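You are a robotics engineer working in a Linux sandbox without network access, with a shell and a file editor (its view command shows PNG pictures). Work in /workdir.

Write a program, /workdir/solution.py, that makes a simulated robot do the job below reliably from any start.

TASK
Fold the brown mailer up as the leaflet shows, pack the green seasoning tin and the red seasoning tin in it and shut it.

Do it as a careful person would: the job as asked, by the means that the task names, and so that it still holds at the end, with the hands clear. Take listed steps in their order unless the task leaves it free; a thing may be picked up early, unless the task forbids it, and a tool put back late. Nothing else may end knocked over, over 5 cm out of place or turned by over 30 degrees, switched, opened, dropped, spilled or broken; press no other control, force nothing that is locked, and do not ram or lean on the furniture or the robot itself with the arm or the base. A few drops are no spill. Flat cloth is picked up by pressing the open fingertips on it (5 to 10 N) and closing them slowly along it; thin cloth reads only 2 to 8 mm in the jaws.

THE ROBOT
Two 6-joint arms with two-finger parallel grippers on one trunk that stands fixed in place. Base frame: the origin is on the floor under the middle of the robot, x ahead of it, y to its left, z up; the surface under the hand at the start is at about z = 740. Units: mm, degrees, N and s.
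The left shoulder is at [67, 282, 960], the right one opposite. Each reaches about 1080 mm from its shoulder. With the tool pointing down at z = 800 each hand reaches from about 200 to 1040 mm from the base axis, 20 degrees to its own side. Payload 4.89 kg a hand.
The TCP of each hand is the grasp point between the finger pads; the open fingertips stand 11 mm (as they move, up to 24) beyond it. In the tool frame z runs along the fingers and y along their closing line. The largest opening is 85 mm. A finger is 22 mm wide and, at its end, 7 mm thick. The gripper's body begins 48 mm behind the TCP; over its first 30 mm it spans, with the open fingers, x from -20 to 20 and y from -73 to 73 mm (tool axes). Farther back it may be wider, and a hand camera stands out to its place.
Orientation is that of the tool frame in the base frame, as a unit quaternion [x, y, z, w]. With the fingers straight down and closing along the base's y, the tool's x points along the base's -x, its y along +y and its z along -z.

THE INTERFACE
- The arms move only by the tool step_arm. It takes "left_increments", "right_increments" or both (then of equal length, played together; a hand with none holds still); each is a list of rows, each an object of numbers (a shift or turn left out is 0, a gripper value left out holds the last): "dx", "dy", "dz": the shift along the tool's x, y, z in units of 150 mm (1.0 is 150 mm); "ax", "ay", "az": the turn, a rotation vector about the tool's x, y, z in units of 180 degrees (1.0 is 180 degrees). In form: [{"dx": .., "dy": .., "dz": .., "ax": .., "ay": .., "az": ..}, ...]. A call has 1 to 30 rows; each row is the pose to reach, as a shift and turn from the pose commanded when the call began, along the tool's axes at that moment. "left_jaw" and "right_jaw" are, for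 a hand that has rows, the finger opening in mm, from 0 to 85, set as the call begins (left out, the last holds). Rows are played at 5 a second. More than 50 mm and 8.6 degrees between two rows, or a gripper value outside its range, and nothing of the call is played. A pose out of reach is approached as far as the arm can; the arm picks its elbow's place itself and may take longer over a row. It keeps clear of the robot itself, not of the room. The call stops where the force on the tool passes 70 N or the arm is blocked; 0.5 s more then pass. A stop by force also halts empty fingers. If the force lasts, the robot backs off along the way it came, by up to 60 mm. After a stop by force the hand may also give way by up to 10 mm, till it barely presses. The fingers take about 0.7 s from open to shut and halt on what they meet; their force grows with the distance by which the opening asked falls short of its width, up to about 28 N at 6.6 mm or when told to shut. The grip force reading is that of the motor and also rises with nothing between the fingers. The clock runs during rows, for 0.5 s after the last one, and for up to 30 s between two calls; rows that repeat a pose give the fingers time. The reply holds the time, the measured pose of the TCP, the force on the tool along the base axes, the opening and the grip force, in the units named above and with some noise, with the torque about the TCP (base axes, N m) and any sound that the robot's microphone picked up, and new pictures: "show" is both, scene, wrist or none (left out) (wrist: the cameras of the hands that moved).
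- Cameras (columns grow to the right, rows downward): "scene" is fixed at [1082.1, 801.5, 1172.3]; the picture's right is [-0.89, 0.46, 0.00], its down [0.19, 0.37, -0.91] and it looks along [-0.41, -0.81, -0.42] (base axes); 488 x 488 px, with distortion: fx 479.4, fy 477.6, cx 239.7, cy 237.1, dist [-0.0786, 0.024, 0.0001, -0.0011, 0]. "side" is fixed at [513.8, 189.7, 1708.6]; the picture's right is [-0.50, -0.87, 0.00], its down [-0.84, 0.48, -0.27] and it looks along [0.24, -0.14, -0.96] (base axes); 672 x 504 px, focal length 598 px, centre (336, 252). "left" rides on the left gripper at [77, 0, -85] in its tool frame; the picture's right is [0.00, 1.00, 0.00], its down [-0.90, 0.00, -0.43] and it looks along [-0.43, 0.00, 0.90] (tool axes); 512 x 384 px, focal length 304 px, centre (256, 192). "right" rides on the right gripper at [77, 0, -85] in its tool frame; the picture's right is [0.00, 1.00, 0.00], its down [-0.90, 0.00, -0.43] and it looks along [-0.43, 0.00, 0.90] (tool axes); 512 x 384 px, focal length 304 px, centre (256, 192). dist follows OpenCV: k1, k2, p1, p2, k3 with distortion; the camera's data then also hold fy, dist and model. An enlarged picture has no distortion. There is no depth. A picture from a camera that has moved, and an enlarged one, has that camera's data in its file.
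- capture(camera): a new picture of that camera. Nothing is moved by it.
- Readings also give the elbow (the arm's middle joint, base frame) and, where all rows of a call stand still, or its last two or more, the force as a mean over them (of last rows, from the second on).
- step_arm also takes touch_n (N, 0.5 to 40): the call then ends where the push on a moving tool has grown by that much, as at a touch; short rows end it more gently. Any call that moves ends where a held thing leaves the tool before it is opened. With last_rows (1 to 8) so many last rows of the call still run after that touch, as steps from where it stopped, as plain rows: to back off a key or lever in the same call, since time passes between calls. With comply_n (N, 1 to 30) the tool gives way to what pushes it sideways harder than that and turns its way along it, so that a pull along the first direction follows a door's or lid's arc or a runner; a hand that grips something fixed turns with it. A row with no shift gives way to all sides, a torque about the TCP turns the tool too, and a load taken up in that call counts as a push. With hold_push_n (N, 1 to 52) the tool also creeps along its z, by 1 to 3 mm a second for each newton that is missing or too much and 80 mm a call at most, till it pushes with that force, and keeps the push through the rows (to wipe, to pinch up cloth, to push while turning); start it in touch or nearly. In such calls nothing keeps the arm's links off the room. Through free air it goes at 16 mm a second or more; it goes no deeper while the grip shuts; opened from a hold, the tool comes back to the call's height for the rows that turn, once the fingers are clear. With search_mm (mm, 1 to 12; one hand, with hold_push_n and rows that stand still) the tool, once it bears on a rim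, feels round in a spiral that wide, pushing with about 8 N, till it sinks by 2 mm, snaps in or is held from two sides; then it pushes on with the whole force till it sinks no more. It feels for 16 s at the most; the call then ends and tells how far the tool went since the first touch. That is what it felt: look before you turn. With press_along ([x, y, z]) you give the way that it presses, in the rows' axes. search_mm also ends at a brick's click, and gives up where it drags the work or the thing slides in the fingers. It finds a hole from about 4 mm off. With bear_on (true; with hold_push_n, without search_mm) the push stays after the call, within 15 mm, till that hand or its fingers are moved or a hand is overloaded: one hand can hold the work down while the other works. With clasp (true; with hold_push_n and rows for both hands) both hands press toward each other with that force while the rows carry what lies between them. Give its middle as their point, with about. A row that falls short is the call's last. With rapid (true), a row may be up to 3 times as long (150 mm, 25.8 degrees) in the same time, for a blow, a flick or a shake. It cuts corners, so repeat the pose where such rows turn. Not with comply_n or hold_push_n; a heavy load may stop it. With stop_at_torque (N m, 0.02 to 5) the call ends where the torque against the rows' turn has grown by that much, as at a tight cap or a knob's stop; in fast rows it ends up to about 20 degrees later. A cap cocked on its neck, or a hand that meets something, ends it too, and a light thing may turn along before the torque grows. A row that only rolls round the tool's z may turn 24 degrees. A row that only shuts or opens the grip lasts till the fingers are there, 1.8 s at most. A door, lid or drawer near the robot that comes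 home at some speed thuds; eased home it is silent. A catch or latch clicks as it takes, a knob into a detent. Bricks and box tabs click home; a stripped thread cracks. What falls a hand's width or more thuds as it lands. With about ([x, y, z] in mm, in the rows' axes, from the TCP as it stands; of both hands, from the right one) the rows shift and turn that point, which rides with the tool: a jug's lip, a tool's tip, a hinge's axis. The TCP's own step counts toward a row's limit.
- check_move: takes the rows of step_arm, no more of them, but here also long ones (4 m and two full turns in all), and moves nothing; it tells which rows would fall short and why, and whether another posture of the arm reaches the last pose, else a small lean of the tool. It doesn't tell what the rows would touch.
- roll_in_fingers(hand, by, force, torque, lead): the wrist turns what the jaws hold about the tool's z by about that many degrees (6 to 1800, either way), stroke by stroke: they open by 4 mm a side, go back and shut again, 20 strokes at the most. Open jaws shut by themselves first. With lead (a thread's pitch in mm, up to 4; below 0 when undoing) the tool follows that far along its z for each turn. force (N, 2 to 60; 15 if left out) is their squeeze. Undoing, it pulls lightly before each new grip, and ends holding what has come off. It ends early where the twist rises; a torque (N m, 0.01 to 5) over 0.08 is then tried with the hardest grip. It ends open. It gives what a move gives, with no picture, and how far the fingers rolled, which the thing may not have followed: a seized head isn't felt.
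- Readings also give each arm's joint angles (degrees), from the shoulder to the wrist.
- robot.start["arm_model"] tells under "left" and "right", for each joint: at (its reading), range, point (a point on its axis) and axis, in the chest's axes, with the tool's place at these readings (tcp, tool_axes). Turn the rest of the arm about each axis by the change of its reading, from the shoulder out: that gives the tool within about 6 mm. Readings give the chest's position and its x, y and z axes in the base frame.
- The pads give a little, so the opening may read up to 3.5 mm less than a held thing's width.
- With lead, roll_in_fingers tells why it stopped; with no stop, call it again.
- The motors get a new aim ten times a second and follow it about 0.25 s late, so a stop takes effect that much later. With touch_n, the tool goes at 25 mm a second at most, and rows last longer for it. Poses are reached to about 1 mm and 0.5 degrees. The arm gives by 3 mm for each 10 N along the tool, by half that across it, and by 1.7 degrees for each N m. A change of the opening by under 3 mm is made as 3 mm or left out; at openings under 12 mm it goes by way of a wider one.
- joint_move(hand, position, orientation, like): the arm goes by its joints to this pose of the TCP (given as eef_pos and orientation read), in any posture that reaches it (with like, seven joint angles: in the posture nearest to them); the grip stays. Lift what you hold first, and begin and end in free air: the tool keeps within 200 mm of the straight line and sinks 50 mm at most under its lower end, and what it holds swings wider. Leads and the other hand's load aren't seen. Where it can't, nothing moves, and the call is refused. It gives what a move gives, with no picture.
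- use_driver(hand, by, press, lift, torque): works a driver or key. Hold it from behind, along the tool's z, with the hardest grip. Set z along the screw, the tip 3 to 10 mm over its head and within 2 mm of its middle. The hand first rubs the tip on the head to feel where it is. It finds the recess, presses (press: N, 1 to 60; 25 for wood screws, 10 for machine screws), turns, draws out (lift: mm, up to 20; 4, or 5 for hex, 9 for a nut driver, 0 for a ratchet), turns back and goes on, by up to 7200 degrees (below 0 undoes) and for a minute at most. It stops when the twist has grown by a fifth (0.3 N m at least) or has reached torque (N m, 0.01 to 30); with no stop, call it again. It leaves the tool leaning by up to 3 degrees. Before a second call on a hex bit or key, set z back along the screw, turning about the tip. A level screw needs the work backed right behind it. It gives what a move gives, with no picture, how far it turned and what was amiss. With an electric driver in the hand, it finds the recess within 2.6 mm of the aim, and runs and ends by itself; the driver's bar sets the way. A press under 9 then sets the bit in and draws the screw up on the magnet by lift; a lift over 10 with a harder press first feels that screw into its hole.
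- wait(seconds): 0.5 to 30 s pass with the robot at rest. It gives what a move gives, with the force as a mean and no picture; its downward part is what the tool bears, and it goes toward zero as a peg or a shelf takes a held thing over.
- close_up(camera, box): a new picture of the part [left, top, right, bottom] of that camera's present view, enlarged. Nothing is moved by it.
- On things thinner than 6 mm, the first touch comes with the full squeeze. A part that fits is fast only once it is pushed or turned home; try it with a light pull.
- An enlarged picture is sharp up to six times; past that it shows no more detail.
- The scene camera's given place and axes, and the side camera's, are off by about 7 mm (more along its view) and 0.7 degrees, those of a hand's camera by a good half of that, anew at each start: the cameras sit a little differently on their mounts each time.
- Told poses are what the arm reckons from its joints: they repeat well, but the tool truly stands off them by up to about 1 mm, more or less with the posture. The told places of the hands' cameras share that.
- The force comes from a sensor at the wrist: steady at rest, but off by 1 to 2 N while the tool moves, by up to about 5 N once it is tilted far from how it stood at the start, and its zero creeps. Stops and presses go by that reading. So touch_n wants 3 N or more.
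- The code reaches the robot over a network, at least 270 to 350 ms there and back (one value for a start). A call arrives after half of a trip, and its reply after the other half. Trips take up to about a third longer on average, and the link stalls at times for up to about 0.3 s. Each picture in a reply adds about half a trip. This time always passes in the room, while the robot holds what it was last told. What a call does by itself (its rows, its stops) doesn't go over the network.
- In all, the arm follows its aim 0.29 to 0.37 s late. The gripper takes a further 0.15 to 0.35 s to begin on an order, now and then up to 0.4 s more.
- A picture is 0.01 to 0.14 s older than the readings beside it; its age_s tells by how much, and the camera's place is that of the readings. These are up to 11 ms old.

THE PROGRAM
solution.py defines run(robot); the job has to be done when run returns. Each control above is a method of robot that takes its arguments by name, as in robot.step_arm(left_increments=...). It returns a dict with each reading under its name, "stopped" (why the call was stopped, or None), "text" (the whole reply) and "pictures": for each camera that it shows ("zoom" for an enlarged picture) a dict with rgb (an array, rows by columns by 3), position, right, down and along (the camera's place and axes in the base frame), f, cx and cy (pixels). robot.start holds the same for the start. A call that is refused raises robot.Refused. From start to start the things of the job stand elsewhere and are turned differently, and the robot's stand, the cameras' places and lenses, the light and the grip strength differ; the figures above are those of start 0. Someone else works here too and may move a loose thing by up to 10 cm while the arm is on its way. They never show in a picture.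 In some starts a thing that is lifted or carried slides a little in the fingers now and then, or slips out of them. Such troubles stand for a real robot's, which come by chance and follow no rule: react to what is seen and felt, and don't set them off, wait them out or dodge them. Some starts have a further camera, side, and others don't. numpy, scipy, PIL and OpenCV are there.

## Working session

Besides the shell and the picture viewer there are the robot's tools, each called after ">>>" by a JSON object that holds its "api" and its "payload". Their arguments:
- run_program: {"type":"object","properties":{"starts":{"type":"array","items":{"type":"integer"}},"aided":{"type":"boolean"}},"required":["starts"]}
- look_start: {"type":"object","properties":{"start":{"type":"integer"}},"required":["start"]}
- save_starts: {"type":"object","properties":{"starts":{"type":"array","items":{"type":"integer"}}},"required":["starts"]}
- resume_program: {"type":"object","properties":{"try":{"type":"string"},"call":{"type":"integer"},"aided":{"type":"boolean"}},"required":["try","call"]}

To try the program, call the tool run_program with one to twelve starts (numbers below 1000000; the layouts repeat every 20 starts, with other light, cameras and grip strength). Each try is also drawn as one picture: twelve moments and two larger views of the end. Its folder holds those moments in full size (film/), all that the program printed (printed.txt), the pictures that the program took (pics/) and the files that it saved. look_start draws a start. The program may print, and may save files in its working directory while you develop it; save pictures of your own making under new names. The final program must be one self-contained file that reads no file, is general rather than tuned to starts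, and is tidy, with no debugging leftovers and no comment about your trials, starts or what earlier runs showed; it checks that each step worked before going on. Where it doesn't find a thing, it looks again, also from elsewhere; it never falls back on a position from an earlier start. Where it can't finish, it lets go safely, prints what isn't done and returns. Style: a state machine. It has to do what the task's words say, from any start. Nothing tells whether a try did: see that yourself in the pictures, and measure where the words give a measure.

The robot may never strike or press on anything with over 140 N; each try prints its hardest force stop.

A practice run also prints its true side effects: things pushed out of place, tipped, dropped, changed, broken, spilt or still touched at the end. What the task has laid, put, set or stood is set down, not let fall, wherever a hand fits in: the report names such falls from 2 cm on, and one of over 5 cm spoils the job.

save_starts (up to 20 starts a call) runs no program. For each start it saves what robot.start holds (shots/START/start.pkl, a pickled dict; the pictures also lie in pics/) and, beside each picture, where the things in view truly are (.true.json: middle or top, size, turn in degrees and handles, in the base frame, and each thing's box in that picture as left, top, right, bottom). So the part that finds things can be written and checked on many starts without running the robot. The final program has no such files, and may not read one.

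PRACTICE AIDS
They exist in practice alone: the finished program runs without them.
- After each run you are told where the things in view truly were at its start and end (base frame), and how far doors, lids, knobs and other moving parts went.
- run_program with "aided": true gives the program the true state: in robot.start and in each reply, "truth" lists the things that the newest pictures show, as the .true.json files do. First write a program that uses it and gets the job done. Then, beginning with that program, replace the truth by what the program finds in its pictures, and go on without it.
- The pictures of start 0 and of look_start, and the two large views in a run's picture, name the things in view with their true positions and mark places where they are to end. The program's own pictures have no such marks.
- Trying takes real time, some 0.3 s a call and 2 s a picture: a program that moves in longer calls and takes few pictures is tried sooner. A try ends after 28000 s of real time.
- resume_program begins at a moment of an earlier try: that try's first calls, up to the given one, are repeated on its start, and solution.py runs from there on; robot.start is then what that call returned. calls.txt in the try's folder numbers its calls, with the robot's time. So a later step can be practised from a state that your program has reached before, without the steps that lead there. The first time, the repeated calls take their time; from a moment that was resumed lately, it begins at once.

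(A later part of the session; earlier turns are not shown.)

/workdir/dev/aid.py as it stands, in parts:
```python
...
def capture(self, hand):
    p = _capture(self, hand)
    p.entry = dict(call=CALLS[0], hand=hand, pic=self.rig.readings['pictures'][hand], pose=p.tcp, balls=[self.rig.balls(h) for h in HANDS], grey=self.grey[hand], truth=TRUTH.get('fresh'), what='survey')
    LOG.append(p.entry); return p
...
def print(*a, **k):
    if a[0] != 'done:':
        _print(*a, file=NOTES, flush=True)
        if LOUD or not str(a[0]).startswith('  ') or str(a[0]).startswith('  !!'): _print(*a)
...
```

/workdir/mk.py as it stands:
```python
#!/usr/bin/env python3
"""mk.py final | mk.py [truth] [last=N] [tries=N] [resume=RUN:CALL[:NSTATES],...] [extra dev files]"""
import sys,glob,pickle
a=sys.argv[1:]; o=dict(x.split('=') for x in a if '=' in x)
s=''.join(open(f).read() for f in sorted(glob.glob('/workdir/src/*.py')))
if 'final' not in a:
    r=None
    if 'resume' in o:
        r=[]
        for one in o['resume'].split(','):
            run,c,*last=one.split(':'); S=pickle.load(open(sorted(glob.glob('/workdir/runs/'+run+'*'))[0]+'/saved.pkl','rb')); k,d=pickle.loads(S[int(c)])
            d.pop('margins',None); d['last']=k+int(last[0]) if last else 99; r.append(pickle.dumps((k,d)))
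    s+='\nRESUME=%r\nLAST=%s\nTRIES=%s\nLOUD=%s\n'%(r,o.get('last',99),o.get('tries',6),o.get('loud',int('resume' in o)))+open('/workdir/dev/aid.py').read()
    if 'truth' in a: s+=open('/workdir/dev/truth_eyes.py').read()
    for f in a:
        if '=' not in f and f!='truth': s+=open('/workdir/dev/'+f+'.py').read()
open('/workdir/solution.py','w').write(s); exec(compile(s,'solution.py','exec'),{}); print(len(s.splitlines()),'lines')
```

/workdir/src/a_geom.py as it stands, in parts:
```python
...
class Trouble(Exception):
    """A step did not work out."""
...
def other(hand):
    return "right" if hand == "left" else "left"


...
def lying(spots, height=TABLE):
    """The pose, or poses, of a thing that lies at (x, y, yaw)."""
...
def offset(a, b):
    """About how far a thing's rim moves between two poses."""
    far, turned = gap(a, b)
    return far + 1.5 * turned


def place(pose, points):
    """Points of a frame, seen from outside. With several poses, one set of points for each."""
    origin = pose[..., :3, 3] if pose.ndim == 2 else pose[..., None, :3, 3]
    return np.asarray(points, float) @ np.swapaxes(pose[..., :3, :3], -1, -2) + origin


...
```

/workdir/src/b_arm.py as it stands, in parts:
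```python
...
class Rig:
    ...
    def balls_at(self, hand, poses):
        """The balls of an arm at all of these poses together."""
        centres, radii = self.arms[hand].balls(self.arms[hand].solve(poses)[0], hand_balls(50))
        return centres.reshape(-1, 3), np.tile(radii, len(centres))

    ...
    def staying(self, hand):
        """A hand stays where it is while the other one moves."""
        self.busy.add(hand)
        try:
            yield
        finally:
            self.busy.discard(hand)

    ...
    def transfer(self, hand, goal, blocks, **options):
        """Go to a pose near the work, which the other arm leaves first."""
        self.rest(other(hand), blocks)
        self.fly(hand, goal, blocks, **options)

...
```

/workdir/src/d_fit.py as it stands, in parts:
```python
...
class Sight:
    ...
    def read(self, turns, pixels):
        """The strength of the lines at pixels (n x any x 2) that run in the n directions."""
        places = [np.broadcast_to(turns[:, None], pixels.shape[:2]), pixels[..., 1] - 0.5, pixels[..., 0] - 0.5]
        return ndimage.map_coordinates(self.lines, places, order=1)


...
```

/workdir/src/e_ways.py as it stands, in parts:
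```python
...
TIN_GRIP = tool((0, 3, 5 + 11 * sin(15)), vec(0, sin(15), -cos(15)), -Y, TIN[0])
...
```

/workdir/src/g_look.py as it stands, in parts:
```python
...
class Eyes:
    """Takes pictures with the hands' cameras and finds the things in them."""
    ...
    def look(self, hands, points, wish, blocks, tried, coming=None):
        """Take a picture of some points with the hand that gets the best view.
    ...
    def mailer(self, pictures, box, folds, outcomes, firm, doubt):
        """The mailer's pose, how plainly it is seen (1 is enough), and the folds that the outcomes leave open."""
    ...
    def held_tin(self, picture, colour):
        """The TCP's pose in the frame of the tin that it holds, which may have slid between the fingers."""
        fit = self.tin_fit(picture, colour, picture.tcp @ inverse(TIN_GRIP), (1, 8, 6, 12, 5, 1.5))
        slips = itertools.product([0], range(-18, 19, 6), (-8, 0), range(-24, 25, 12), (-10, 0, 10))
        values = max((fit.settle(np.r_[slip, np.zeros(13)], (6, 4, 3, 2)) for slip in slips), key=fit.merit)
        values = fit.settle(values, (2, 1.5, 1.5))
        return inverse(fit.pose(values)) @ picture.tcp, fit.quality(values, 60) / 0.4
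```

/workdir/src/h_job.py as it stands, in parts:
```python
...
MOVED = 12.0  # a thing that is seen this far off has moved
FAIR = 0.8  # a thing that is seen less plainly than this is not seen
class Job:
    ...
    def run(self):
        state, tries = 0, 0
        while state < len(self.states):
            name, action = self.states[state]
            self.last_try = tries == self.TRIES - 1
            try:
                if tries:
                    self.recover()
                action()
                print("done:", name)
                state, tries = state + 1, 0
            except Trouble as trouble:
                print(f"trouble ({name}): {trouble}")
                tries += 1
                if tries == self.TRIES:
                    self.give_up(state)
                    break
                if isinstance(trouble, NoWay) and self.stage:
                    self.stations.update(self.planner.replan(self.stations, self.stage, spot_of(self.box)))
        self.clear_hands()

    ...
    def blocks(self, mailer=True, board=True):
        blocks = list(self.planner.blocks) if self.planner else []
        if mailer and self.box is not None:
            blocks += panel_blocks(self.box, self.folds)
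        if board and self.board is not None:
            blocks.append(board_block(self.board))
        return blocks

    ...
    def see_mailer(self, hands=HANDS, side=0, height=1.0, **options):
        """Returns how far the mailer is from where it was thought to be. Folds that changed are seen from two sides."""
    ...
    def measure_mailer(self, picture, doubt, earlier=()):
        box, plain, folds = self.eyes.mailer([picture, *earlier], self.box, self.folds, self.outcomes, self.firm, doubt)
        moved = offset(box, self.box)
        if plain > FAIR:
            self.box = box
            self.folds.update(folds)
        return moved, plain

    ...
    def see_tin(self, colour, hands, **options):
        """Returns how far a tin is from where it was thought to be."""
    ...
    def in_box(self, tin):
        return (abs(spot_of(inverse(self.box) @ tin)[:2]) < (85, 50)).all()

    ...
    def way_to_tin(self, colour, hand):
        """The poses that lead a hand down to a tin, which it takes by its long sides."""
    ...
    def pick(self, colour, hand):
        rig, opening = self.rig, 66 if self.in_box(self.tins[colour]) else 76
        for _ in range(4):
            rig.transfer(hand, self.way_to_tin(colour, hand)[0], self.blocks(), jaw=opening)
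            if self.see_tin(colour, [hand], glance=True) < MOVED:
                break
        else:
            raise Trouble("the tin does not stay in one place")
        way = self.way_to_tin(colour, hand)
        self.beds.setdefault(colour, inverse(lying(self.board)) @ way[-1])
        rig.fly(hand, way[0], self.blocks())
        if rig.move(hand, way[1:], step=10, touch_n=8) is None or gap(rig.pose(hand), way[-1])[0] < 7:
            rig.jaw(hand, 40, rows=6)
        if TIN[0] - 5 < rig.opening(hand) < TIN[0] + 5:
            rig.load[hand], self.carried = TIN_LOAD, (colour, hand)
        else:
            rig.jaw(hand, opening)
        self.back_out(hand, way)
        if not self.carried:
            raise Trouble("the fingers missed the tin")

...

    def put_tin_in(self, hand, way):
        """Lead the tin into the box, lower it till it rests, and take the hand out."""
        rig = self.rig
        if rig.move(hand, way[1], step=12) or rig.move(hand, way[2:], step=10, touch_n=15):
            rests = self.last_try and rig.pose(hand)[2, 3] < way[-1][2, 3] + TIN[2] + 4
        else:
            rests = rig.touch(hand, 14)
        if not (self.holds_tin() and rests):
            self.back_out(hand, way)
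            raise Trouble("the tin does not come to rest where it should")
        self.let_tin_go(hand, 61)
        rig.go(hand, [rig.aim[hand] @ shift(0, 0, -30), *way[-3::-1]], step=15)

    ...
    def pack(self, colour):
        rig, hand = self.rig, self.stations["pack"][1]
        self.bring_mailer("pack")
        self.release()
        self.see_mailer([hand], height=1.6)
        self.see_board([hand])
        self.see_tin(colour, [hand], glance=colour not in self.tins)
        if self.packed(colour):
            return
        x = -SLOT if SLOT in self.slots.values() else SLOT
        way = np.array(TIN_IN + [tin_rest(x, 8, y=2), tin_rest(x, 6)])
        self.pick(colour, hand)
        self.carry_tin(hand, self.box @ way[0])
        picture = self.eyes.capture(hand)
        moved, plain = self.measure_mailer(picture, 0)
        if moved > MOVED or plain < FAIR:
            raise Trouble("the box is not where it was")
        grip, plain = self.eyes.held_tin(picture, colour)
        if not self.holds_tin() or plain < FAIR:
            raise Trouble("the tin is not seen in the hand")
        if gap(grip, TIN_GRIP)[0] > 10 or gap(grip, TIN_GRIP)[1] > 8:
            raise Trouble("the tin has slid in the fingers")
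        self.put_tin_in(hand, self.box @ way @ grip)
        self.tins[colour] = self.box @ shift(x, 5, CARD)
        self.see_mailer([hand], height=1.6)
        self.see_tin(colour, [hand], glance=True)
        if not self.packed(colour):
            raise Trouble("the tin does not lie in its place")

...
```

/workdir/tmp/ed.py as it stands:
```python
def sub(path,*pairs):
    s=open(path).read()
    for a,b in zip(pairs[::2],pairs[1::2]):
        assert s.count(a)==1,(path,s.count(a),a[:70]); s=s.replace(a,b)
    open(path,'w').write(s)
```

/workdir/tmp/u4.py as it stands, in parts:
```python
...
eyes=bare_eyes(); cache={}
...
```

```bash
cd /workdir && cat src/b_arm.py; sed -n 296,322p src/h_job.py
```

```text
# ---------------------------------------------------------------- arms and hands

TRUNK = block(np.eye(4), (-150, -560, 0), (150, 560, 920))
NO_LOAD = np.zeros((0, 4))


def tip_reach(opening):
    """How far the fingertips stand beyond the TCP at this opening."""
    return 24.2 - 57.0 * (0.9949 - np.sqrt(1 - (opening / 114.0 - 0.101) ** 2))


def tool(point, along, camera, opening=0.0, x=0.0, y=0.0):
    """The TCP pose that puts the spot (x, y) of the fingertips' plane at a point.

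    The fingers run in the direction `along`, and the hand's camera lies on the side of `camera`.
    """
    along = unit(along)
    closing = unit(np.cross(along, camera))
    pose = np.eye(4)
    pose[:3, :3] = np.column_stack([np.cross(closing, along), closing, along])
    pose[:3, 3] = np.asarray(point, float) - pose[:3, :3] @ vec(x, y, tip_reach(opening))
    return pose


def hand_balls(opening):
    """Balls (x, y, z, radius) that make up a hand, in its tool frame."""
    tip, half = tip_reach(opening), opening / 2
    pairs = [(0, half + 4, tip - 11, 12), (0, half + 7, tip - 30, 13), (0, half + 21, tip - 51, 15),
             (0, half / 2 + 6, tip - 60, 20), (0, 46 + opening / 7, -60, 18), (0, 16, -74, 28),
             (-40, 10, -99, 24), (80, 10, -96, 25)]
    singles = [(52, 0, -108, 16), (0, 0, -120, 45), (0, 0, -165, 45), (0, 0, -205, 45)]
    return np.array([(x, side * y, z, r) for x, y, z, r in pairs for side in (-1, 1)] + singles, float)


class Arm:
    """Kinematics of one arm in its elbow-up posture."""

    LINK_BALLS = [(0, 0.0, 70), (0, 0.25, 57), (0, 0.5, 57), (0, 0.7, 57), (0, 0.89, 80), (1, 0.23, 74), (2, 0.0, 62),
                  (2, 0.25, 55), (2, 0.5, 55), (2, 0.75, 50), (3, 0.0, 60), (4, 0.0, 60), (4, 1.0, 60)]

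    def __init__(self, start, hand):
        model = start["arm_model"][hand]
        points = np.array(model["point"]) + start["chest position"]
        normal = vec(*model["axis"][1])
        self.side = 1.0 if hand == "left" else -1.0
        self.base = points[0]
        self.limits = np.delete(np.array(model["range"]), 2, axis=0)
        in_plane = points - np.outer((points - self.base) @ normal, normal)
        self.upper = np.linalg.norm(in_plane[3] - in_plane[1])
        self.fore = np.linalg.norm(in_plane[4] - in_plane[3])
        self.offset = (points[6] - self.base) @ normal
        tcp = vec(*model["tcp"]) + start["chest position"]
        along = np.cross(normal, model["axis"][5]) * self.side
        self.length = (tcp - points[5]) @ along
        self.wrist = (tcp - points[5]) @ vec(*model["axis"][5]) * self.side

    def solve(self, poses):
        """Joint angles (n x 6) for TCP poses, and the room left to the arm's limits (about mm)."""
        poses = np.asarray(poses).reshape(-1, 4, 4)
        along, x_axis = poses[:, :3, 2], poses[:, :3, 0]
        centre = poses[:, :3, 3] - self.length * along - self.base
        radius = np.maximum(np.hypot(centre[:, 0], centre[:, 1]), abs(self.offset) + 1e-6)
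        heading = np.arctan2(centre[:, 1], centre[:, 0]) - np.arcsin(self.offset / radius)
        out = np.stack([np.cos(heading), np.sin(heading), 0 * heading], 1)
        normal = np.cross(Z, out)
        link = np.cross(along, normal)
        link /= np.linalg.norm(link, axis=1, keepdims=True) + 1e-9
        wrist = centre - self.wrist * link
        r, h = (wrist * out).sum(1), wrist[:, 2]
        span = np.hypot(r, h)
        bend = np.arccos(np.clip((span ** 2 - self.upper ** 2 - self.fore ** 2) / (2 * self.upper * self.fore), -1, 1))
        lean = np.arctan2(r, h) - np.arctan2(self.fore * np.sin(bend), self.upper + self.fore * np.cos(bend))
        pitch = np.arctan2(link[:, 2], (link * out).sum(1))
        swing = np.arccos(np.clip(-self.side * (along * normal).sum(1), -1, 1))
        roll = self.side * np.arctan2((np.cross(link, x_axis) * along).sum(1), -(link * x_axis).sum(1))
        joints = np.degrees(np.stack([-self.side * heading, lean, bend, lean + bend + pitch, swing, roll], 1))
        slack = np.minimum(joints - self.limits[:, 0], self.limits[:, 1] - joints)
        slack[:, 2] = self.limits[2, 1] - joints[:, 2]
        slack[:, 4] = 75.0 - abs(joints[:, 4] - 90.0)
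        near = np.minimum(radius - 260.0, centre[:, 0] - 150.0)
        return joints, np.min([2.5 * slack.min(1), self.upper + self.fore - span, near], axis=0)

    def frames(self, joints):
        """TCP poses (n x 4 x 4) and the ends of the links (n x 6 x 3) for joint angles."""
        heading, lean, bend, pitch, swing, roll = np.asarray(joints).reshape(-1, 6).T[:, :, None]
        out = cos(heading) * X - self.side * sin(heading) * Y
        normal = np.cross(Z, out)
        elbow = self.upper * (sin(lean) * out + cos(lean) * Z)
        fore = elbow + self.fore * (sin(lean + bend) * out + cos(lean + bend) * Z)
        link = cos(pitch - lean - bend) * out + sin(pitch - lean - bend) * Z
        aside = self.offset * normal
        centre = fore + aside + self.wrist * link
        along = sin(swing) * np.cross(normal, link) - self.side * cos(swing) * normal
        x_axis = self.side * sin(roll) * np.cross(along, link) - cos(roll) * link
        poses = np.zeros((len(out), 4, 4)) + np.eye(4)
        poses[:, :3] = np.stack([x_axis, np.cross(along, x_axis), along, self.base + centre + self.length * along], 2)
        return poses, np.stack([1.35 * aside, elbow + 1.35 * aside, elbow, fore, fore + aside, centre], 1) + self.base

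    def balls(self, joints, hand):
        """Centres (n x k x 3) and radii (k) of the balls of the hand and then of the arm."""
        poses, ends = self.frames(joints)
        links = np.stack([ends[:, k] * (1 - part) + ends[:, k + 1] * part for k, part, _ in self.LINK_BALLS], 1)
        return np.concatenate([place(poses, hand[:, :3]), links], 1), np.r_[hand[:, 3], [b[2] for b in self.LINK_BALLS]]


def apart(centres, radii, others, their_radii):
    """The clearance between two sets of balls, for each of the first set's n places."""
    squares = (centres ** 2).sum(-1)[..., None] + (others ** 2).sum(-1)[..., None, :]
    squares = squares - 2 * centres @ np.swapaxes(others, -1, -2)
    return (np.sqrt(np.maximum(squares, 0)) - radii[:, None] - their_radii).min((-1, -2))


class Rig:
    """The two hands: their moves, their readings and their cameras."""

    MARGIN = 28.0

    def __init__(self, robot):
        self.robot = robot
        self.readings = dict(robot.start)
        self.arms = {hand: Arm(robot.start, hand) for hand in HANDS}
        self.aim = {hand: self.pose(hand) for hand in HANDS}
        self.resting = {hand: tool((340, 540 * self.arms[hand].side, 1120), -Z, -X, 85) for hand in HANDS}
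        self.load = {hand: NO_LOAD for hand in HANDS}
        self.random = np.random.default_rng(0)
        self.busy = set()
        self.table = None
        self.clicks = 0

    def call(self, control, **arguments):
        try:
            reply = getattr(self.robot, control)(**arguments)
        except self.robot.Refused as refusal:
            raise Trouble(f"the robot refused a move ({refusal})")
        self.readings.update(reply)
        self.clicks += sum(line.count("click") for line in reply["text"].splitlines() if line.startswith("heard"))
        return reply

    def pose(self, hand):
        pose = shift(self.readings[hand + "_eef_pos"])
        pose[:3, :3] = Rotation.from_quat(self.readings[hand + "_orientation"]).as_matrix()
        return pose

    def force(self, hand):
        return vec(*self.readings[hand + "_contact_force"])

    def opening(self, hand):
        return float(np.clip(self.readings[hand + "_grip_width"], 0, 85))

    def joints(self, hand):
        return np.delete(self.readings[hand + "_joint angles"], 2)

    def balls(self, hand):
        """The balls of an arm as it stands, with its load."""
        shape = np.vstack([hand_balls(self.opening(hand)), self.load[hand]])
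        centres, radii = self.arms[hand].balls(self.joints(hand), shape)
        return centres[0], radii

    def wait(self, seconds):
        self.call("wait", seconds=seconds)

    def move(self, hand, poses, step=40.0, angle=8.0, jaw=None, **options):
        """Lead the TCP through poses. Returns why it stopped short, or None."""
        rows = []
        for pose in np.asarray(poses).reshape(-1, 4, 4):
            rows += between(rows[-1] if rows else self.aim[hand], pose, step, angle)
        if jaw is not None:
            options[hand + "_jaw"] = float(jaw)
        for _ in range(len(rows) // 30 + 6):
            part, increments = rows[:30], []
            for change in inverse(self.aim[hand]) @ np.array(part):
                amounts = np.r_[change[:3, 3] / 150, Rotation.from_matrix(change[:3, :3]).as_rotvec() / np.pi]
                increments.append(dict(zip(("dx", "dy", "dz", "ax", "ay", "az"), amounts.tolist())))
            reply = self.call("step_arm", **{hand + "_increments": increments}, **options)
            stop = reply["stopped"] or ("out of reach" if "out of reach" in reply["text"] else None)
            self.aim[hand] = self.pose(hand) if stop or "hold_push_n" in options else part[-1]
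            if stop and "left the tool" in stop:
                if len(self.load[hand]):
                    self.load[hand] = NO_LOAD
                    return stop
                rows = rows[int(np.argmin([sum(gap(self.aim[hand], row)) for row in part])):]
                rows = between(self.aim[hand], rows[0], step, angle) + rows[1:]
                continue
            rows = rows[30:]
            if stop or not rows:
                return stop
        return stop

    def go(self, hand, poses, **options):
        """A move that has to arrive."""
        stop = self.move(hand, poses, **options)
        if stop:
            raise (NoWay if stop == "out of reach" else Trouble)(f"the {hand} hand was stopped: {stop}")

    def ease(self, hand, poses, force=12.0):
        """A slow move that has to arrive without meeting anything."""
        self.go(hand, poses, step=10, touch_n=force)

    def go_by(self, hand, offset, **options):
        self.go(hand, shift(offset) @ self.aim[hand], **options)

    def jaw(self, hand, opening, rows=5):
        self.move(hand, [self.aim[hand]] * rows, jaw=opening)

    def touch(self, hand, depth, force=3.5):
        """Feel downward. Tells whether something was met."""
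        return self.move(hand, shift(-depth * Z) @ self.aim[hand], step=1.5, touch_n=force) is not None

    def push(self, hand, poses, force, direction, **options):
        """Lead the TCP through poses while it keeps pushing in a direction."""
        along = (self.aim[hand][:3, :3].T @ direction).tolist()
        return self.move(hand, poses, hold_push_n=force, press_along=along, **options)

    def bear(self, hand, force):
        """Press down, and keep pressing while the other hand works."""
        for _ in range(3):
            self.push(hand, [self.aim[hand]] * 8, force, -Z, bear_on=True)
            if self.force(hand)[2] > 0.7 * force:
                return
        raise Trouble(f"the {hand} hand finds nothing to press on")

    def unload(self, hand):
        """Take a downward push off, and find out where the freed hand is aimed."""
        for _ in range(6):
            if self.force(hand)[2] < 4:
                break
            self.move(hand, [shift(np.clip(self.force(hand)[2] / 3, 2, 10) * Z) @ self.aim[hand]] * 2)
        self.aim[hand] = self.pose(hand)

    def clearance(self, hand, joints, opening, blocks, others=None):
        """How far the arm keeps from the table, the blocks and the other arm, and a load from the table's edges."""
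        shape = np.vstack([hand_balls(opening), self.load[hand]])
        centres, radii = self.arms[hand].balls(joints, shape)
        free = np.minimum(distance(centres, blocks), centres[..., 2] - TABLE) - radii
        trunk = distance(centres[:, :len(shape)], [TRUNK]) - shape[:, 3]
        others = self.balls(other(hand)) if others is None else others
        limits = [free.min(1), trunk.min(1), apart(centres, radii, *others) - 15]
        if len(self.load[hand]):
            limits.append(inland(self.table, centres[:, :2].mean(1)) - 50)
        return np.min(limits, axis=0)

    def balls_at(self, hand, poses):
        """The balls of an arm at all of these poses together."""
        centres, radii = self.arms[hand].balls(self.arms[hand].solve(poses)[0], hand_balls(50))
        return centres.reshape(-1, 3), np.tile(radii, len(centres))

    @contextlib.contextmanager
    def staying(self, hand):
        """A hand stays where it is while the other one moves."""
        self.busy.add(hand)
        try:
            yield
        finally:
            self.busy.discard(hand)

    def rest(self, hand, blocks):
        """Take an arm out of the other one's way, unless it is busy."""
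        if hand not in self.busy:
            self.fly(hand, self.resting[hand], blocks)

    def detours(self, hand, ends, count=800):
        """Ways (n x 4 sets of joint angles) between two poses by two stops, the shortest first."""
        arm = self.arms[hand]
        joints = arm.solve(ends)[0]
        amount = self.random.uniform(0, 1, (count, 1, 1)) ** 0.7
        amount[0] = 0
        rising = self.random.choice((1.0, 1.0, 0.1), (count, 2, 1))
        aside = self.random.normal(0, 1, (count, 2, 3)) * (170, 170, 50) * (1 - 0.6 * rising)
        away = (self.random.uniform(0, 380, (count, 2, 1)) * Z
                - self.random.uniform(-30, 130, (count, 2, 1)) * ends[:, :3, 2])
        stops = np.tile(ends, (count, 1, 1, 1))
        stops[..., :3, 3] += amount * (aside + rising * away)
        middle, room = arm.solve(stops)
        ways = np.concatenate([np.tile(joints[0], (count, 1, 1)), middle.reshape(-1, 2, 6),
                               np.tile(joints[1], (count, 1, 1))], 1)
        ways = ways[(room.reshape(-1, 2).min(1) > 5) | (amount.ravel() == 0)]
        return ways[np.argsort(np.linalg.norm(np.diff(ways, axis=1)[..., :3], axis=2).sum(1))]

    def route(self, hand, goal, opening, blocks):
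        """A short way to a pose that keeps clear, and by how much it fails to (0 or less)."""
        arm, ends = self.arms[hand], np.array([self.aim[hand], goal])
        joints, room = arm.solve(ends)
        if room[1] < 0:
            raise NoWay(f"a pose is out of the {hand} arm's reach")
        given, parts = self.clearance(hand, joints, opening, blocks), np.linspace(0, 1, 15)[1:, None]
        ways, best = self.detours(hand, ends), (-np.inf, None)
        for ways in np.array_split(ways, len(ways) // 16 + 1) + [None] * 40:
            if ways is None:
                ways = np.tile(best[1], (16, 1, 1))
                ways[:, 1:3] += self.random.normal(0, 1, (16, 2, 6)) * self.random.uniform(1, 16, (16, 2, 1))
                poses = arm.frames(ways[:, 1:3])[0]
                again, room = arm.solve(poses)
                sound = (room > 5) & (abs(again - ways[:, 1:3].reshape(-1, 6)).max(1) < 1)
                ways = np.vstack([ways[sound.reshape(-1, 2).all(1)], [best[1]]])
            dense = (ways[:, :-1, None] * (1 - parts) + ways[:, 1:, None] * parts).reshape(-1, 6)
            off = np.linalg.norm(arm.frames(dense)[0][:, None, :3, 3] - ends[:, :3, 3], axis=2)
            wanted = np.minimum(self.MARGIN, (given - 2 + 0.25 * off).min(1))
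            spare = (self.clearance(hand, dense, opening, blocks) - wanted).reshape(len(ways), -1).min(1)
            if spare.max() >= 0:
                return ways[np.argmax(spare >= 0)], 0.0
            best = max(best, (spare.max(), ways[spare.argmax()]), key=lambda entry: entry[0])
        return best[::-1]

    def transfer(self, hand, goal, blocks, **options):
        """Go to a pose near the work, which the other arm leaves first."""
        self.rest(other(hand), blocks)
        self.fly(hand, goal, blocks, **options)

    def fly(self, hand, goal, blocks, jaw=None, step=45.0):
        """Go to a pose through free air."""
        if sum(gap(goal, self.aim[hand])) < 2 and jaw is None:
            return
        way, spare = self.route(hand, goal, max(self.opening(hand), jaw or 0), blocks)
        if spare < -15:
            raise NoWay(f"the {hand} hand finds no clear way")
        poses = []
        for a, b in zip(way[:-1], way[1:]):
            count = int(np.ceil(max(abs(b - a)[:3].max() / 4, abs(b - a).max() / 6)))
            poses += list(self.arms[hand].frames(np.linspace(a, b, count + 1))[0][1:])
        self.go(hand, poses[:-1] + [goal, goal], step=step, jaw=jaw)
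        if gap(self.pose(hand), goal)[0] > 1.0:
            self.aim[hand] = self.pose(hand)
            self.go(hand, [goal, goal])
        start, rig.load[hand] = rig.aim[hand], np.zeros((1, 4))
        stop = rig.move(hand, shift(2 * Z) @ lying(leg[1:]) @ inverse(self.box) @ start, step=15, angle=4)
        rig.load[hand] = NO_LOAD
        self.box, self.held = (lying(spot_of(rig.aim[hand] @ inverse(start) @ pose)) for pose in (self.box, self.held))
        if stop:
            self.release()
            raise Trouble(f"the box was not carried along: {stop}")
        rig.bear(hand, HOLDS[self.wall_hold(wall)].force)

    def in_place(self, stage):
        """Whether the mailer is at the spot of a stage, or near it with room enough."""
        (goal, hand, side, planned), here = self.stations[stage], spot_of(self.box)
        margin = min(self.planner.margin(STAGES[stage], hand, side, here[None])[0],
                     self.planner.off_board(STAGES[stage], side, here[None], self.board)[0])
        off = np.linalg.norm(vec(*(here - goal)[:2], 3 * wrap(here[2] - goal[2])))
        return off < 9 or off < (45 if self.locked else 22) and margin > min(planned - 10, 12)

    def bring_mailer(self, stage):
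        self.stage, gains = stage, vec(1.25, 1.25, 1.7)
        for _ in range(16):
            if self.in_place(stage):
                return
            blocks = self.blocks(mailer=False)
            way = self.planner.slide(outline_of(self.folds), spot_of(self.box), self.stations[stage][0], blocks)
            if way is None:
                raise NoWay("there is no free way for the mailer")
            with contextlib.suppress(NoWay):
```

```bash
cd /workdir && cat tmp/ed.py && python3 - <<'E'
exec(open('tmp/ed.py').read())
sub('src/h_job.py',
'''        picture = self.eyes.capture(hand)
        moved, plain = self.measure_mailer(picture, 0)
        if moved > MOVED or plain < FAIR:
            raise Trouble("the box is not where it was")
        grip, plain = self.eyes.held_tin(picture, colour)
''',
'''        if not self.box_stays(hand, self.box @ way @ TIN_GRIP):
            raise Trouble("the box is not where it was")
        grip, plain = self.eyes.held_tin(self.eyes.capture(hand), colour)
''',
'''    def put_tin_in(self, hand, way):
''',
'''    def box_stays(self, hand, way):
        """Whether the box is still in its place. If the tin hides too much of it, the other hand has a look."""
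        rig = self.rig
        box, plain, _ = self.eyes.mailer([self.eyes.capture(hand)], self.box, self.folds, [], self.firm, 0)
        if plain > FAIR and offset(box, self.box) < MOVED:
            return True
        side = 2 * rig.arms[other(hand)].side * self.box[1, 0]
        with rig.staying(hand):
            return self.see_mailer([other(hand)], side, coming=rig.balls_at(hand, way)) < MOVED

    def put_tin_in(self, hand, way):
''',
'''        rig, opening = self.rig, 66 if self.in_box(self.tins[colour]) else 76
        for _ in range(4):
            rig.transfer(hand, self.way_to_tin(colour, hand)[0], self.blocks(), jaw=opening)
            if self.see_tin(colour, [hand], glance=True) < MOVED:
''',
'''        rig, inside = self.rig, self.in_box(self.tins[colour])
        opening = 66 if inside else 76
        for _ in range(4):
            rig.transfer(hand, self.way_to_tin(colour, hand)[0], self.blocks(), jaw=opening)
            if self.see_tin(colour, [hand], glance=not inside) < MOVED:
''')
E
cat tmp/dry.py; cat tmp/dryall.sh; cat dev/aid.py; cat src/a_geom.py | head -40
```

```text
def sub(path,*pairs):
    s=open(path).read()
    for a,b in zip(pairs[::2],pairs[1::2]):
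        assert s.count(a)==1,(path,s.count(a),a[:70]); s=s.replace(a,b)
    open(path,'w').write(s)
exec(open('/workdir/tmp/lg.py').read())
import time,traceback,inspect
LAY=pickle.load(open('/workdir/tmp/layouts.pkl','rb'))
class Fake:
    class Refused(Exception): pass
    def __init__(s,n):
        s.start=pickle.load(open('/workdir/shots/%d/start.pkl'%n,'rb')); s.arms={h:Arm(s.start,h) for h in HANDS}; s.r=dict(s.start); s.calls=0; s.rows=0; s.cmd={}; s.notes=[]; s.caps=0
        for h in HANDS:
            s.cmd[h]=shift(s.r[h+'_eef_pos']); s.cmd[h][:3,:3]=Rotation.from_quat(s.r[h+'_orientation']).as_matrix()
    def reply(s,**k): s.calls+=1; return dict(s.r,**{'stopped':None,'text':'',**k})
    def wait(s,seconds): return s.reply()
    def capture(s,camera): s.caps+=1; return s.reply()
    def step_arm(s,**a):
        h='left' if 'left_increments' in a else 'right'; P=[]; who=[f.name for f in traceback.extract_stack()]
        for r in a[h+'_increments']:
            T=shift(r['dx']*150,r['dy']*150,r['dz']*150); T[:3,:3]=Rotation.from_rotvec(vec(r['ax'],r['ay'],r['az'])*np.pi).as_matrix(); P.append(s.cmd[h]@T)
        s.rows+=len(P); stop=None; text=''
        if 'touch_n' in a and 'touch' in who: P=[shift(0,0,8)@P[-1]]; stop='touch'
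        j,room=s.arms[h].solve(np.array([s.cmd[h]]+P)); where=[w for w in who if hasattr(Job,w) or hasattr(Eyes,w)][-2:]
        if room[1:].min()<0: s.notes.append('%s reach %.0f %s'%(h,room[1:].min(),where))
        if abs(np.diff(j,axis=0)).max()>60: s.notes.append('%s jump %s'%(h,where))
        if s.job.planner:
            shape=hand_balls(30); c,rad=s.arms[h].balls(j[1:],shape); o=s.job.rig.balls(other(h)); k=len(shape)-3
            m={'room':(distance(c,s.job.planner.blocks)-rad).min(),'arms':min(apart(c[:,k:],rad[k:],*o).min(),apart(c,rad,o[0][k:],o[1][k:]).min()),'table':(c[:,k:,2]-rad[k:]).min()-TABLE,'hands':apart(c,rad,*o).min()+12}
            for key,v in m.items():
                if v<0: s.notes.append('%s %s %.0f %s'%(h,key,v,where))
        s.cmd[h]=P[-1]; s.r[h+'_eef_pos']=P[-1][:3,3].tolist(); s.r[h+'_orientation']=Rotation.from_matrix(P[-1][:3,:3]).as_quat().tolist(); s.r[h+'_joint angles']=np.insert(j[-1],2,0).tolist()
        s.r[h+'_contact_force']=[0,0,a['hold_push_n'] if a.get('bear_on') else 0]
        if h+'_jaw' in a:
            w=a[h+'_jaw']; s.r[h+'_grip_width']=9.1 if w<9 and ('hold' in who or 'roll_side' in who) and 'transfer' not in who else 3.1 if w==0 and 'fold_tuck' in who and 'hold' not in who else 54 if w==40 and 'pick' in who else w
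        if 'roll_side' in who and a.get('hold_push_n',0)>40: text='heard: click, click'
        return s.reply(stopped=stop,text=text)
def fake_eyes(n,job,robot):
    l=LAY[n]; rng=np.random.default_rng(n+SEED)
    def layout(self):
        for h in HANDS: self.rig.fly(h,tool((440,310*self.rig.arms[h].side,1250),-Z,-X,85),[],jaw=85)
        return lying(l['table']+rng.normal(0,1,3)*(5,5,.5)),lying(l['leaflet']+rng.normal(0,1,3)*(4,4,1)),l['blank'].copy(),l['board'].copy()
    Eyes.layout=layout; Eyes.capture=lambda self,hand:self.rig.call('capture',camera=hand)
    Eyes.mailer=lambda self,p,box,folds,*a,**k:(box@lying(rng.normal(0,1,3)*(1,1,.3),0),1.5,{})
    Eyes.board=lambda self,p,pose,d:(pose,1.5); Eyes.calibrate=lambda self,p,box:box; Eyes.held_tin=lambda self,p,c:(TIN_GRIP,2)
    Eyes.tin=lambda self,p,c,pose,d:(lying(job.board,TABLE+7)@shift(0,50 if c=='red' else -50,0)@turn(Z,90) if gap(pose,lying(job.board,TABLE+7))[0]<20 else pose,2)
    class P:
        def __init__(s,h): s.hand=h; s.camera=job.rig.pose(h)@job.eyes.mounts[h]; s.opening=job.rig.opening(h); s.others=job.rig.balls(other(h))
    Eyes.capture=lambda self,hand:self.rig.call('capture',camera=hand) and P(hand)
    if os.path.exists('/workdir/tmp/dry_more.py'): exec(open('/workdir/tmp/dry_more.py').read(),{**globals(),**locals()})
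SEED=int(os.environ.get('SEED',0))
_p=print
def print(*a,**k):
    if a[0]!='done:': _p('  ',*(a[:1] if a[0]=='NOT DONE:' else a),**k)
for n in map(int,sys.argv[1:]):
    t=time.time(); robot=Fake(n); job=robot.job=Job(robot); fake_eyes(n,job,robot); job.TRIES=int(os.environ.get('TRIES',1))
    job.give_up=lambda s:None
    try: job.run()
    except Exception: traceback.print_exc()
    _p(n,'%.0fs calls %d m%d spots %d'%(time.time()-t,robot.calls,min(v[3] for v in job.stations.values()) if job.stations else 0,len({tuple(v[0]) for v in (job.stations or {}).values()})),robot.notes[:9],flush=True)
cd /workdir; (python3 tmp/dry.py 0 1 2 3 4 5 6 7 8 9 > tmp/o1.txt 2>&1 & python3 tmp/dry.py 10 11 12 13 14 15 16 17 18 19 > tmp/o2.txt 2>&1; wait); cat tmp/o1.txt tmp/o2.txt | cut -c1-330

# ================= dev: truth eyes and logging
import pickle, time, os
np.set_printoptions(precision=1, suppress=True, linewidth=200)
TRUTH, LOG, CALLS, T0 = {}, [], [0], time.time()
FULL = {n: 'brown mailer ' + ({'front': 'front wall', 'back': 'back wall', 'lid': 'lid', 'tuck': 'tuck flap'}.get(n) or ('left ', 'right ')[n[1] > 0] + {'outer': 'outer wall', 'top': 'wall top', 'inner': 'inner wall', 'wing': 'lid wing'}.get(n[0], n[0])) for n in PANELS if n != 'floor'}
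def absorb(reply):
    if 'truth' in reply:
        TRUTH['fresh'] = reply['truth']
        for t in reply['truth']: TRUTH[t['name']] = t
def true_box(): t = TRUTH['brown mailer']; return lying((*t['centre'][:2], t['yaw']))
def true_folds(): return {n: TRUTH[f]['now'] for n, f in FULL.items() if f in TRUTH}
def short(folds): return ' '.join('%s=%.0f' % (n[:2] if isinstance(n, str) else ''.join(w[0] for w in n[0].split()) + '+-'[n[1] < 0], v) for n, v in folds.items() if abs(v) > 1.5)
_call = Rig.call
def call(self, control, **a):
    r = _call(self, control, **a); CALLS[0] += 1; absorb(r)
    if 'heard' in r['text']: print('   ', CALLS[0], [l for l in r['text'].splitlines() if l.startswith('heard')])
    if r.get('stopped') and 'touch_n' not in a and ('left the tool' not in r['stopped'] or any(len(v) for v in self.load.values())) or 'out of reach' in r['text']: print('  !!', CALLS[0], (r.get('stopped') or 'out of reach')[:70])
    return r
Rig.call = call
_capture = Eyes.capture
def capture(self, hand):
    p = _capture(self, hand)
    p.entry = dict(call=CALLS[0], hand=hand, pic=self.rig.readings['pictures'][hand], pose=p.tcp, balls=[self.rig.balls(h) for h in HANDS], grey=self.grey[hand], truth=TRUTH.get('fresh'), what='survey')
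    LOG.append(p.entry); return p
Eyes.capture = capture
def dump(job):
    for e in LOG:
        if e['pic']['rgb'].ndim == 3: e['pic'] = dict(e['pic'], rgb=cv2.imencode('.png', e['pic']['rgb'])[1].ravel())
    pickle.dump(LOG, open('log.pkl', 'wb'))
def peek(rig):
    try: rig.call('capture', camera='side')
    except Trouble: rig.call('capture', camera='scene')
if RESUME: Eyes.__init__ = lambda self, rig: self.__dict__.update(rig=rig, figure=MailerFigure())
KEEP = ('table', 'box', 'board', 'home', 'parking', 'stations', 'folds', 'locked', 'tins', 'slots', 'holding', 'held', 'carried', 'outcomes', 'firm', 'stage', 'beds')
SAVED, TOLD = {}, {}
_print = print
def print(*a, **k):
    if a[0] != 'done:':
        _print(*a, file=NOTES, flush=True)
        if LOUD or not str(a[0]).startswith('  ') or str(a[0]).startswith('  !!'): _print(*a)
NOTES = open('notes.txt', 'w') if __name__ != 'builtins' else None
def run(robot):
    global RESUME, LAST
    absorb(robot.start); first = 0
    if RESUME:
        RESUME = min(RESUME, key=lambda r: sum(np.linalg.norm(pickle.loads(r)[1]['aim'][h][:3, 3] - robot.start[h + '_eef_pos']) for h in HANDS) + abs(pickle.loads(r)[1].get('clock', robot.start['clock']) - robot.start['clock'])); LAST = min(LAST, pickle.loads(RESUME)[1]['last'])
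    if RESUME and 'arm_model' not in robot.start: robot.start['arm_model'] = pickle.loads(RESUME)[1]['arm_model']
    job = Job(robot)
    if RESUME:
        first, d = pickle.loads(RESUME)
        for k in KEEP: setattr(job, k, d.get(k, getattr(job, k)))
        job.eyes.__dict__.update(d['eyes']); job.planner = Planner(job.rig, job.table, d['leaflet']); job.planner.leaflet = d['leaflet']; job.planner.margins = d.get('margins', {}); job.rig.aim = d['aim']; job.rig.table = job.table; CALLS[0] = d['calls']; TRUTH.update(d['truth'])
        if job.holding: job.rig.busy.add(job.holding[1])
    def wrapped(k, action):
        def go():
            if k: SAVED[CALLS[0]] = pickle.dumps((k, dict({n: getattr(job, n) for n in KEEP}, eyes={n: v for n, v in job.eyes.__dict__.items() if n not in ('rig', 'figure') and not callable(v)}, leaflet=job.planner.leaflet, aim=job.rig.aim, calls=CALLS[0], truth=TRUTH, clock=job.rig.readings['clock'])))
            start = CALLS[0]
            try: action()
            finally:
                if k == 0 and job.stations:
                    print('  park', job.parking, ' '.join('%s%s%s%d' % ('' if i and (v[0] == list(job.stations.values())[::-1][i - 1][0]).all() else '(%d,%d,%d)' % tuple(v[0]), v[1][0], '+-'[v[2] < 0], v[3]) for i, v in enumerate(list(job.stations.values())[::-1])))
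                if job.box is not None: print('  #%d %ds' % (CALLS[0], time.time() - T0), '%d,%d,%d' % tuple(spot_of(job.box)), short({n: v for n, v in job.folds.items() if abs(v - TOLD.get(n, 0)) > 2.5})); TOLD.update(job.folds)
                pickle.dump(SAVED, open('saved.pkl', 'wb'))
        return go
    job.states = [(n, wrapped(k, a)) for k, (n, a) in enumerate(job.states)][first:LAST]
    job.TRIES = TRIES
    if LAST < 99 or TRIES < 4: job.give_up = lambda state: print('NOT DONE'); job.clear_hands = lambda: None
    try: job.run()
    except Exception:
        import traceback; print('  ' + traceback.format_exc()); print('CRASH', traceback.format_exc().splitlines()[-1][:90])
    finally: dump(job)
_planner = Planner.__init__
def planner(self, arms, table, leaflet): _planner(self, arms, table, leaflet); self.leaflet = leaflet
Planner.__init__ = planner

def watch(name):
    inner = getattr(Eyes, name)
    def outer(self, picture, *a):
        r = inner(self, picture, *a)
        try: tell(self, picture, a, r)
        except Exception as error: print('    log error', repr(error))
        return r
    def tell(self, picture, a, r):
        picture, *earlier = picture if isinstance(picture, list) else [picture]
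        e = picture.entry
        e.setdefault('seen', []).append(dict(name=name, earlier=[p.entry['call'] for p in earlier], args=pickle.loads(pickle.dumps(a)), result=r, fixes=self.fixes.copy(), doubt=self.doubt.copy())); e['what'] = name
        fresh = {t['name']: t for t in e['truth'] or []}; note = ''
        if name == 'mailer':
            note = ' prior off %.0f ' % offset(a[0], r[0]) * int(offset(a[0], r[0]) > 7) + ' '.join('%s(%s)' % (short({n: v}) or short({n: 9})[:-1] + '0', '%.0f' % fresh[FULL[n]]['now'] if FULL[n] in fresh else '') for n, v in r[2].items())
            if 'brown mailer' in fresh:
                d = spot_of(inverse(true_box()) @ r[0]); e['err'] = d
                if np.linalg.norm(d * (1, 1, 1.5)) > 4.5: note += ' ERR %s' % d
        elif name == 'held_tin':
            D = TIN_GRIP @ inverse(r[0]); note = str(np.r_[D[:3, 3], Rotation.from_matrix(D[:3, :3]).as_rotvec(degrees=True)])
        else:
            c = [np.linalg.norm(t['centre'][:2] - r[0][:2, 3]) for t in e['truth'] or [] if t['name'] == ('prep board' if name == 'board' else 'seasoning tin')]
            if c and min(c) > 8: note = 'ERR %.0f' % min(c)
        if note or r[1] < 1: print('    %d %s q%.2f' % (e['call'], name + '2' * len(earlier), r[1]), note)
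    setattr(Eyes, name, outer)
for _name in ('mailer', 'board', 'tin', 'held_tin'): watch(_name)
"""Fold a roll-end mailer from its flat blank, pack two tins in it and shut it.

Lengths are in mm, angles in degrees, forces in N, and poses are 4 x 4 matrices.
"""
import contextlib
import itertools
from functools import partial

import cv2
import numpy as np
from scipy import ndimage
from scipy.spatial.transform import Rotation

X, Y, Z = np.eye(3)
HANDS = ("left", "right")
SIDES = (1, -1)
TABLE = 740.0


class Trouble(Exception):
    """A step did not work out."""


class NoWay(Trouble):
    """A hand cannot get to a pose without coming too near something."""


# ---------------------------------------------------------------- geometry

def vec(*values):
    return np.array(values, float)


def unit(v):
    return np.asarray(v, float) / np.linalg.norm(v)


def sin(degrees):
    return np.sin(np.radians(degrees))
```

```bash
cd /workdir && ls tmp/dry_more.py 2>/dev/null; python3 - <<'E'
exec(open('tmp/ed.py').read())
sub('src/h_job.py',
'''            except Trouble as trouble:
                print(f"trouble ({name}): {trouble}")
''','''            except (Trouble, ValueError) as trouble:
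                print(f"trouble ({name}): {trouble}")
''')
E
cat > tmp/dry_more.py <<'E'
import traceback as _tb
Eyes.mailer=lambda self,p,box,folds,*a,**k:(box@lying(rng.normal(0,1,3)*(1,1,.3),0),0.7 if _tb.extract_stack()[-2].name=='box_stays' else 1.5,{})
E
awk 'length>120' src/*.py; python3 tmp/unused.py; ./mk.py && (OMP_NUM_THREADS=1 timeout 570 bash tmp/dryall.sh)
```

```text
tmp/dry_more.py
arg brown seen
arg feature seen
arg parts joints
arg edges parts
local pack rig
[] []
27 'ut coming too near something."""\n\n\n# ---------------------------------------------------------------- geometry'
141 '   return np.sqrt(nearest)\n\n\n# ---------------------------------------------------------------- arms and hands'
466 '   self.go(hand, [goal, goal])\n\n\n# ---------------------------------------------------------------- the things'
551 '(-210, 50, 0), (210, 195, 110))]\n\n\n# ---------------------------------------------------------------- pictures'
732 "=150)\n\n\n# ---------------------------------------------------------------- fitting a thing's edges to pictures"
963 "))\n\n\n# ---------------------------------------------------------------- the hands' ways, in the mailer's frame"
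1138 'HALF_TURN = turn(Z, 180)\n\n\n# ---------------------------------------------------------------- where to work'
1418 ' new if np.isfinite(cost) else {}\n\n\n# ---------------------------------------------------------------- looking'
1586 'cp, fit.quality(values, 60) / 0.4\n\n\n# ---------------------------------------------------------------- the job'
2452 lines
0 46s calls 491 m31 spots 3 []
1 40s calls 490 m22 spots 5 []
2 42s calls 488 m30 spots 3 []
3 31s calls 505 m23 spots 5 []
4 44s calls 480 m27 spots 3 []
5 51s calls 487 m22 spots 2 []
6 31s calls 502 m23 spots 4 ["right reach -9 ['run', 'fold_tuck']"]
7 41s calls 511 m28 spots 4 []
8 47s calls 472 m32 spots 2 []
9 32s calls 500 m24 spots 4 []
10 51s calls 491 m28 spots 3 []
11 43s calls 504 m33 spots 4 []
12 41s calls 496 m33 spots 4 []
13 43s calls 483 m23 spots 3 []
14 34s calls 499 m31 spots 4 []
15 42s calls 486 m17 spots 3 []
16 38s calls 485 m12 spots 3 []
17 44s calls 501 m32 spots 4 []
18 43s calls 492 m33 spots 3 []
19 47s calls 501 m26 spots 3 []
```

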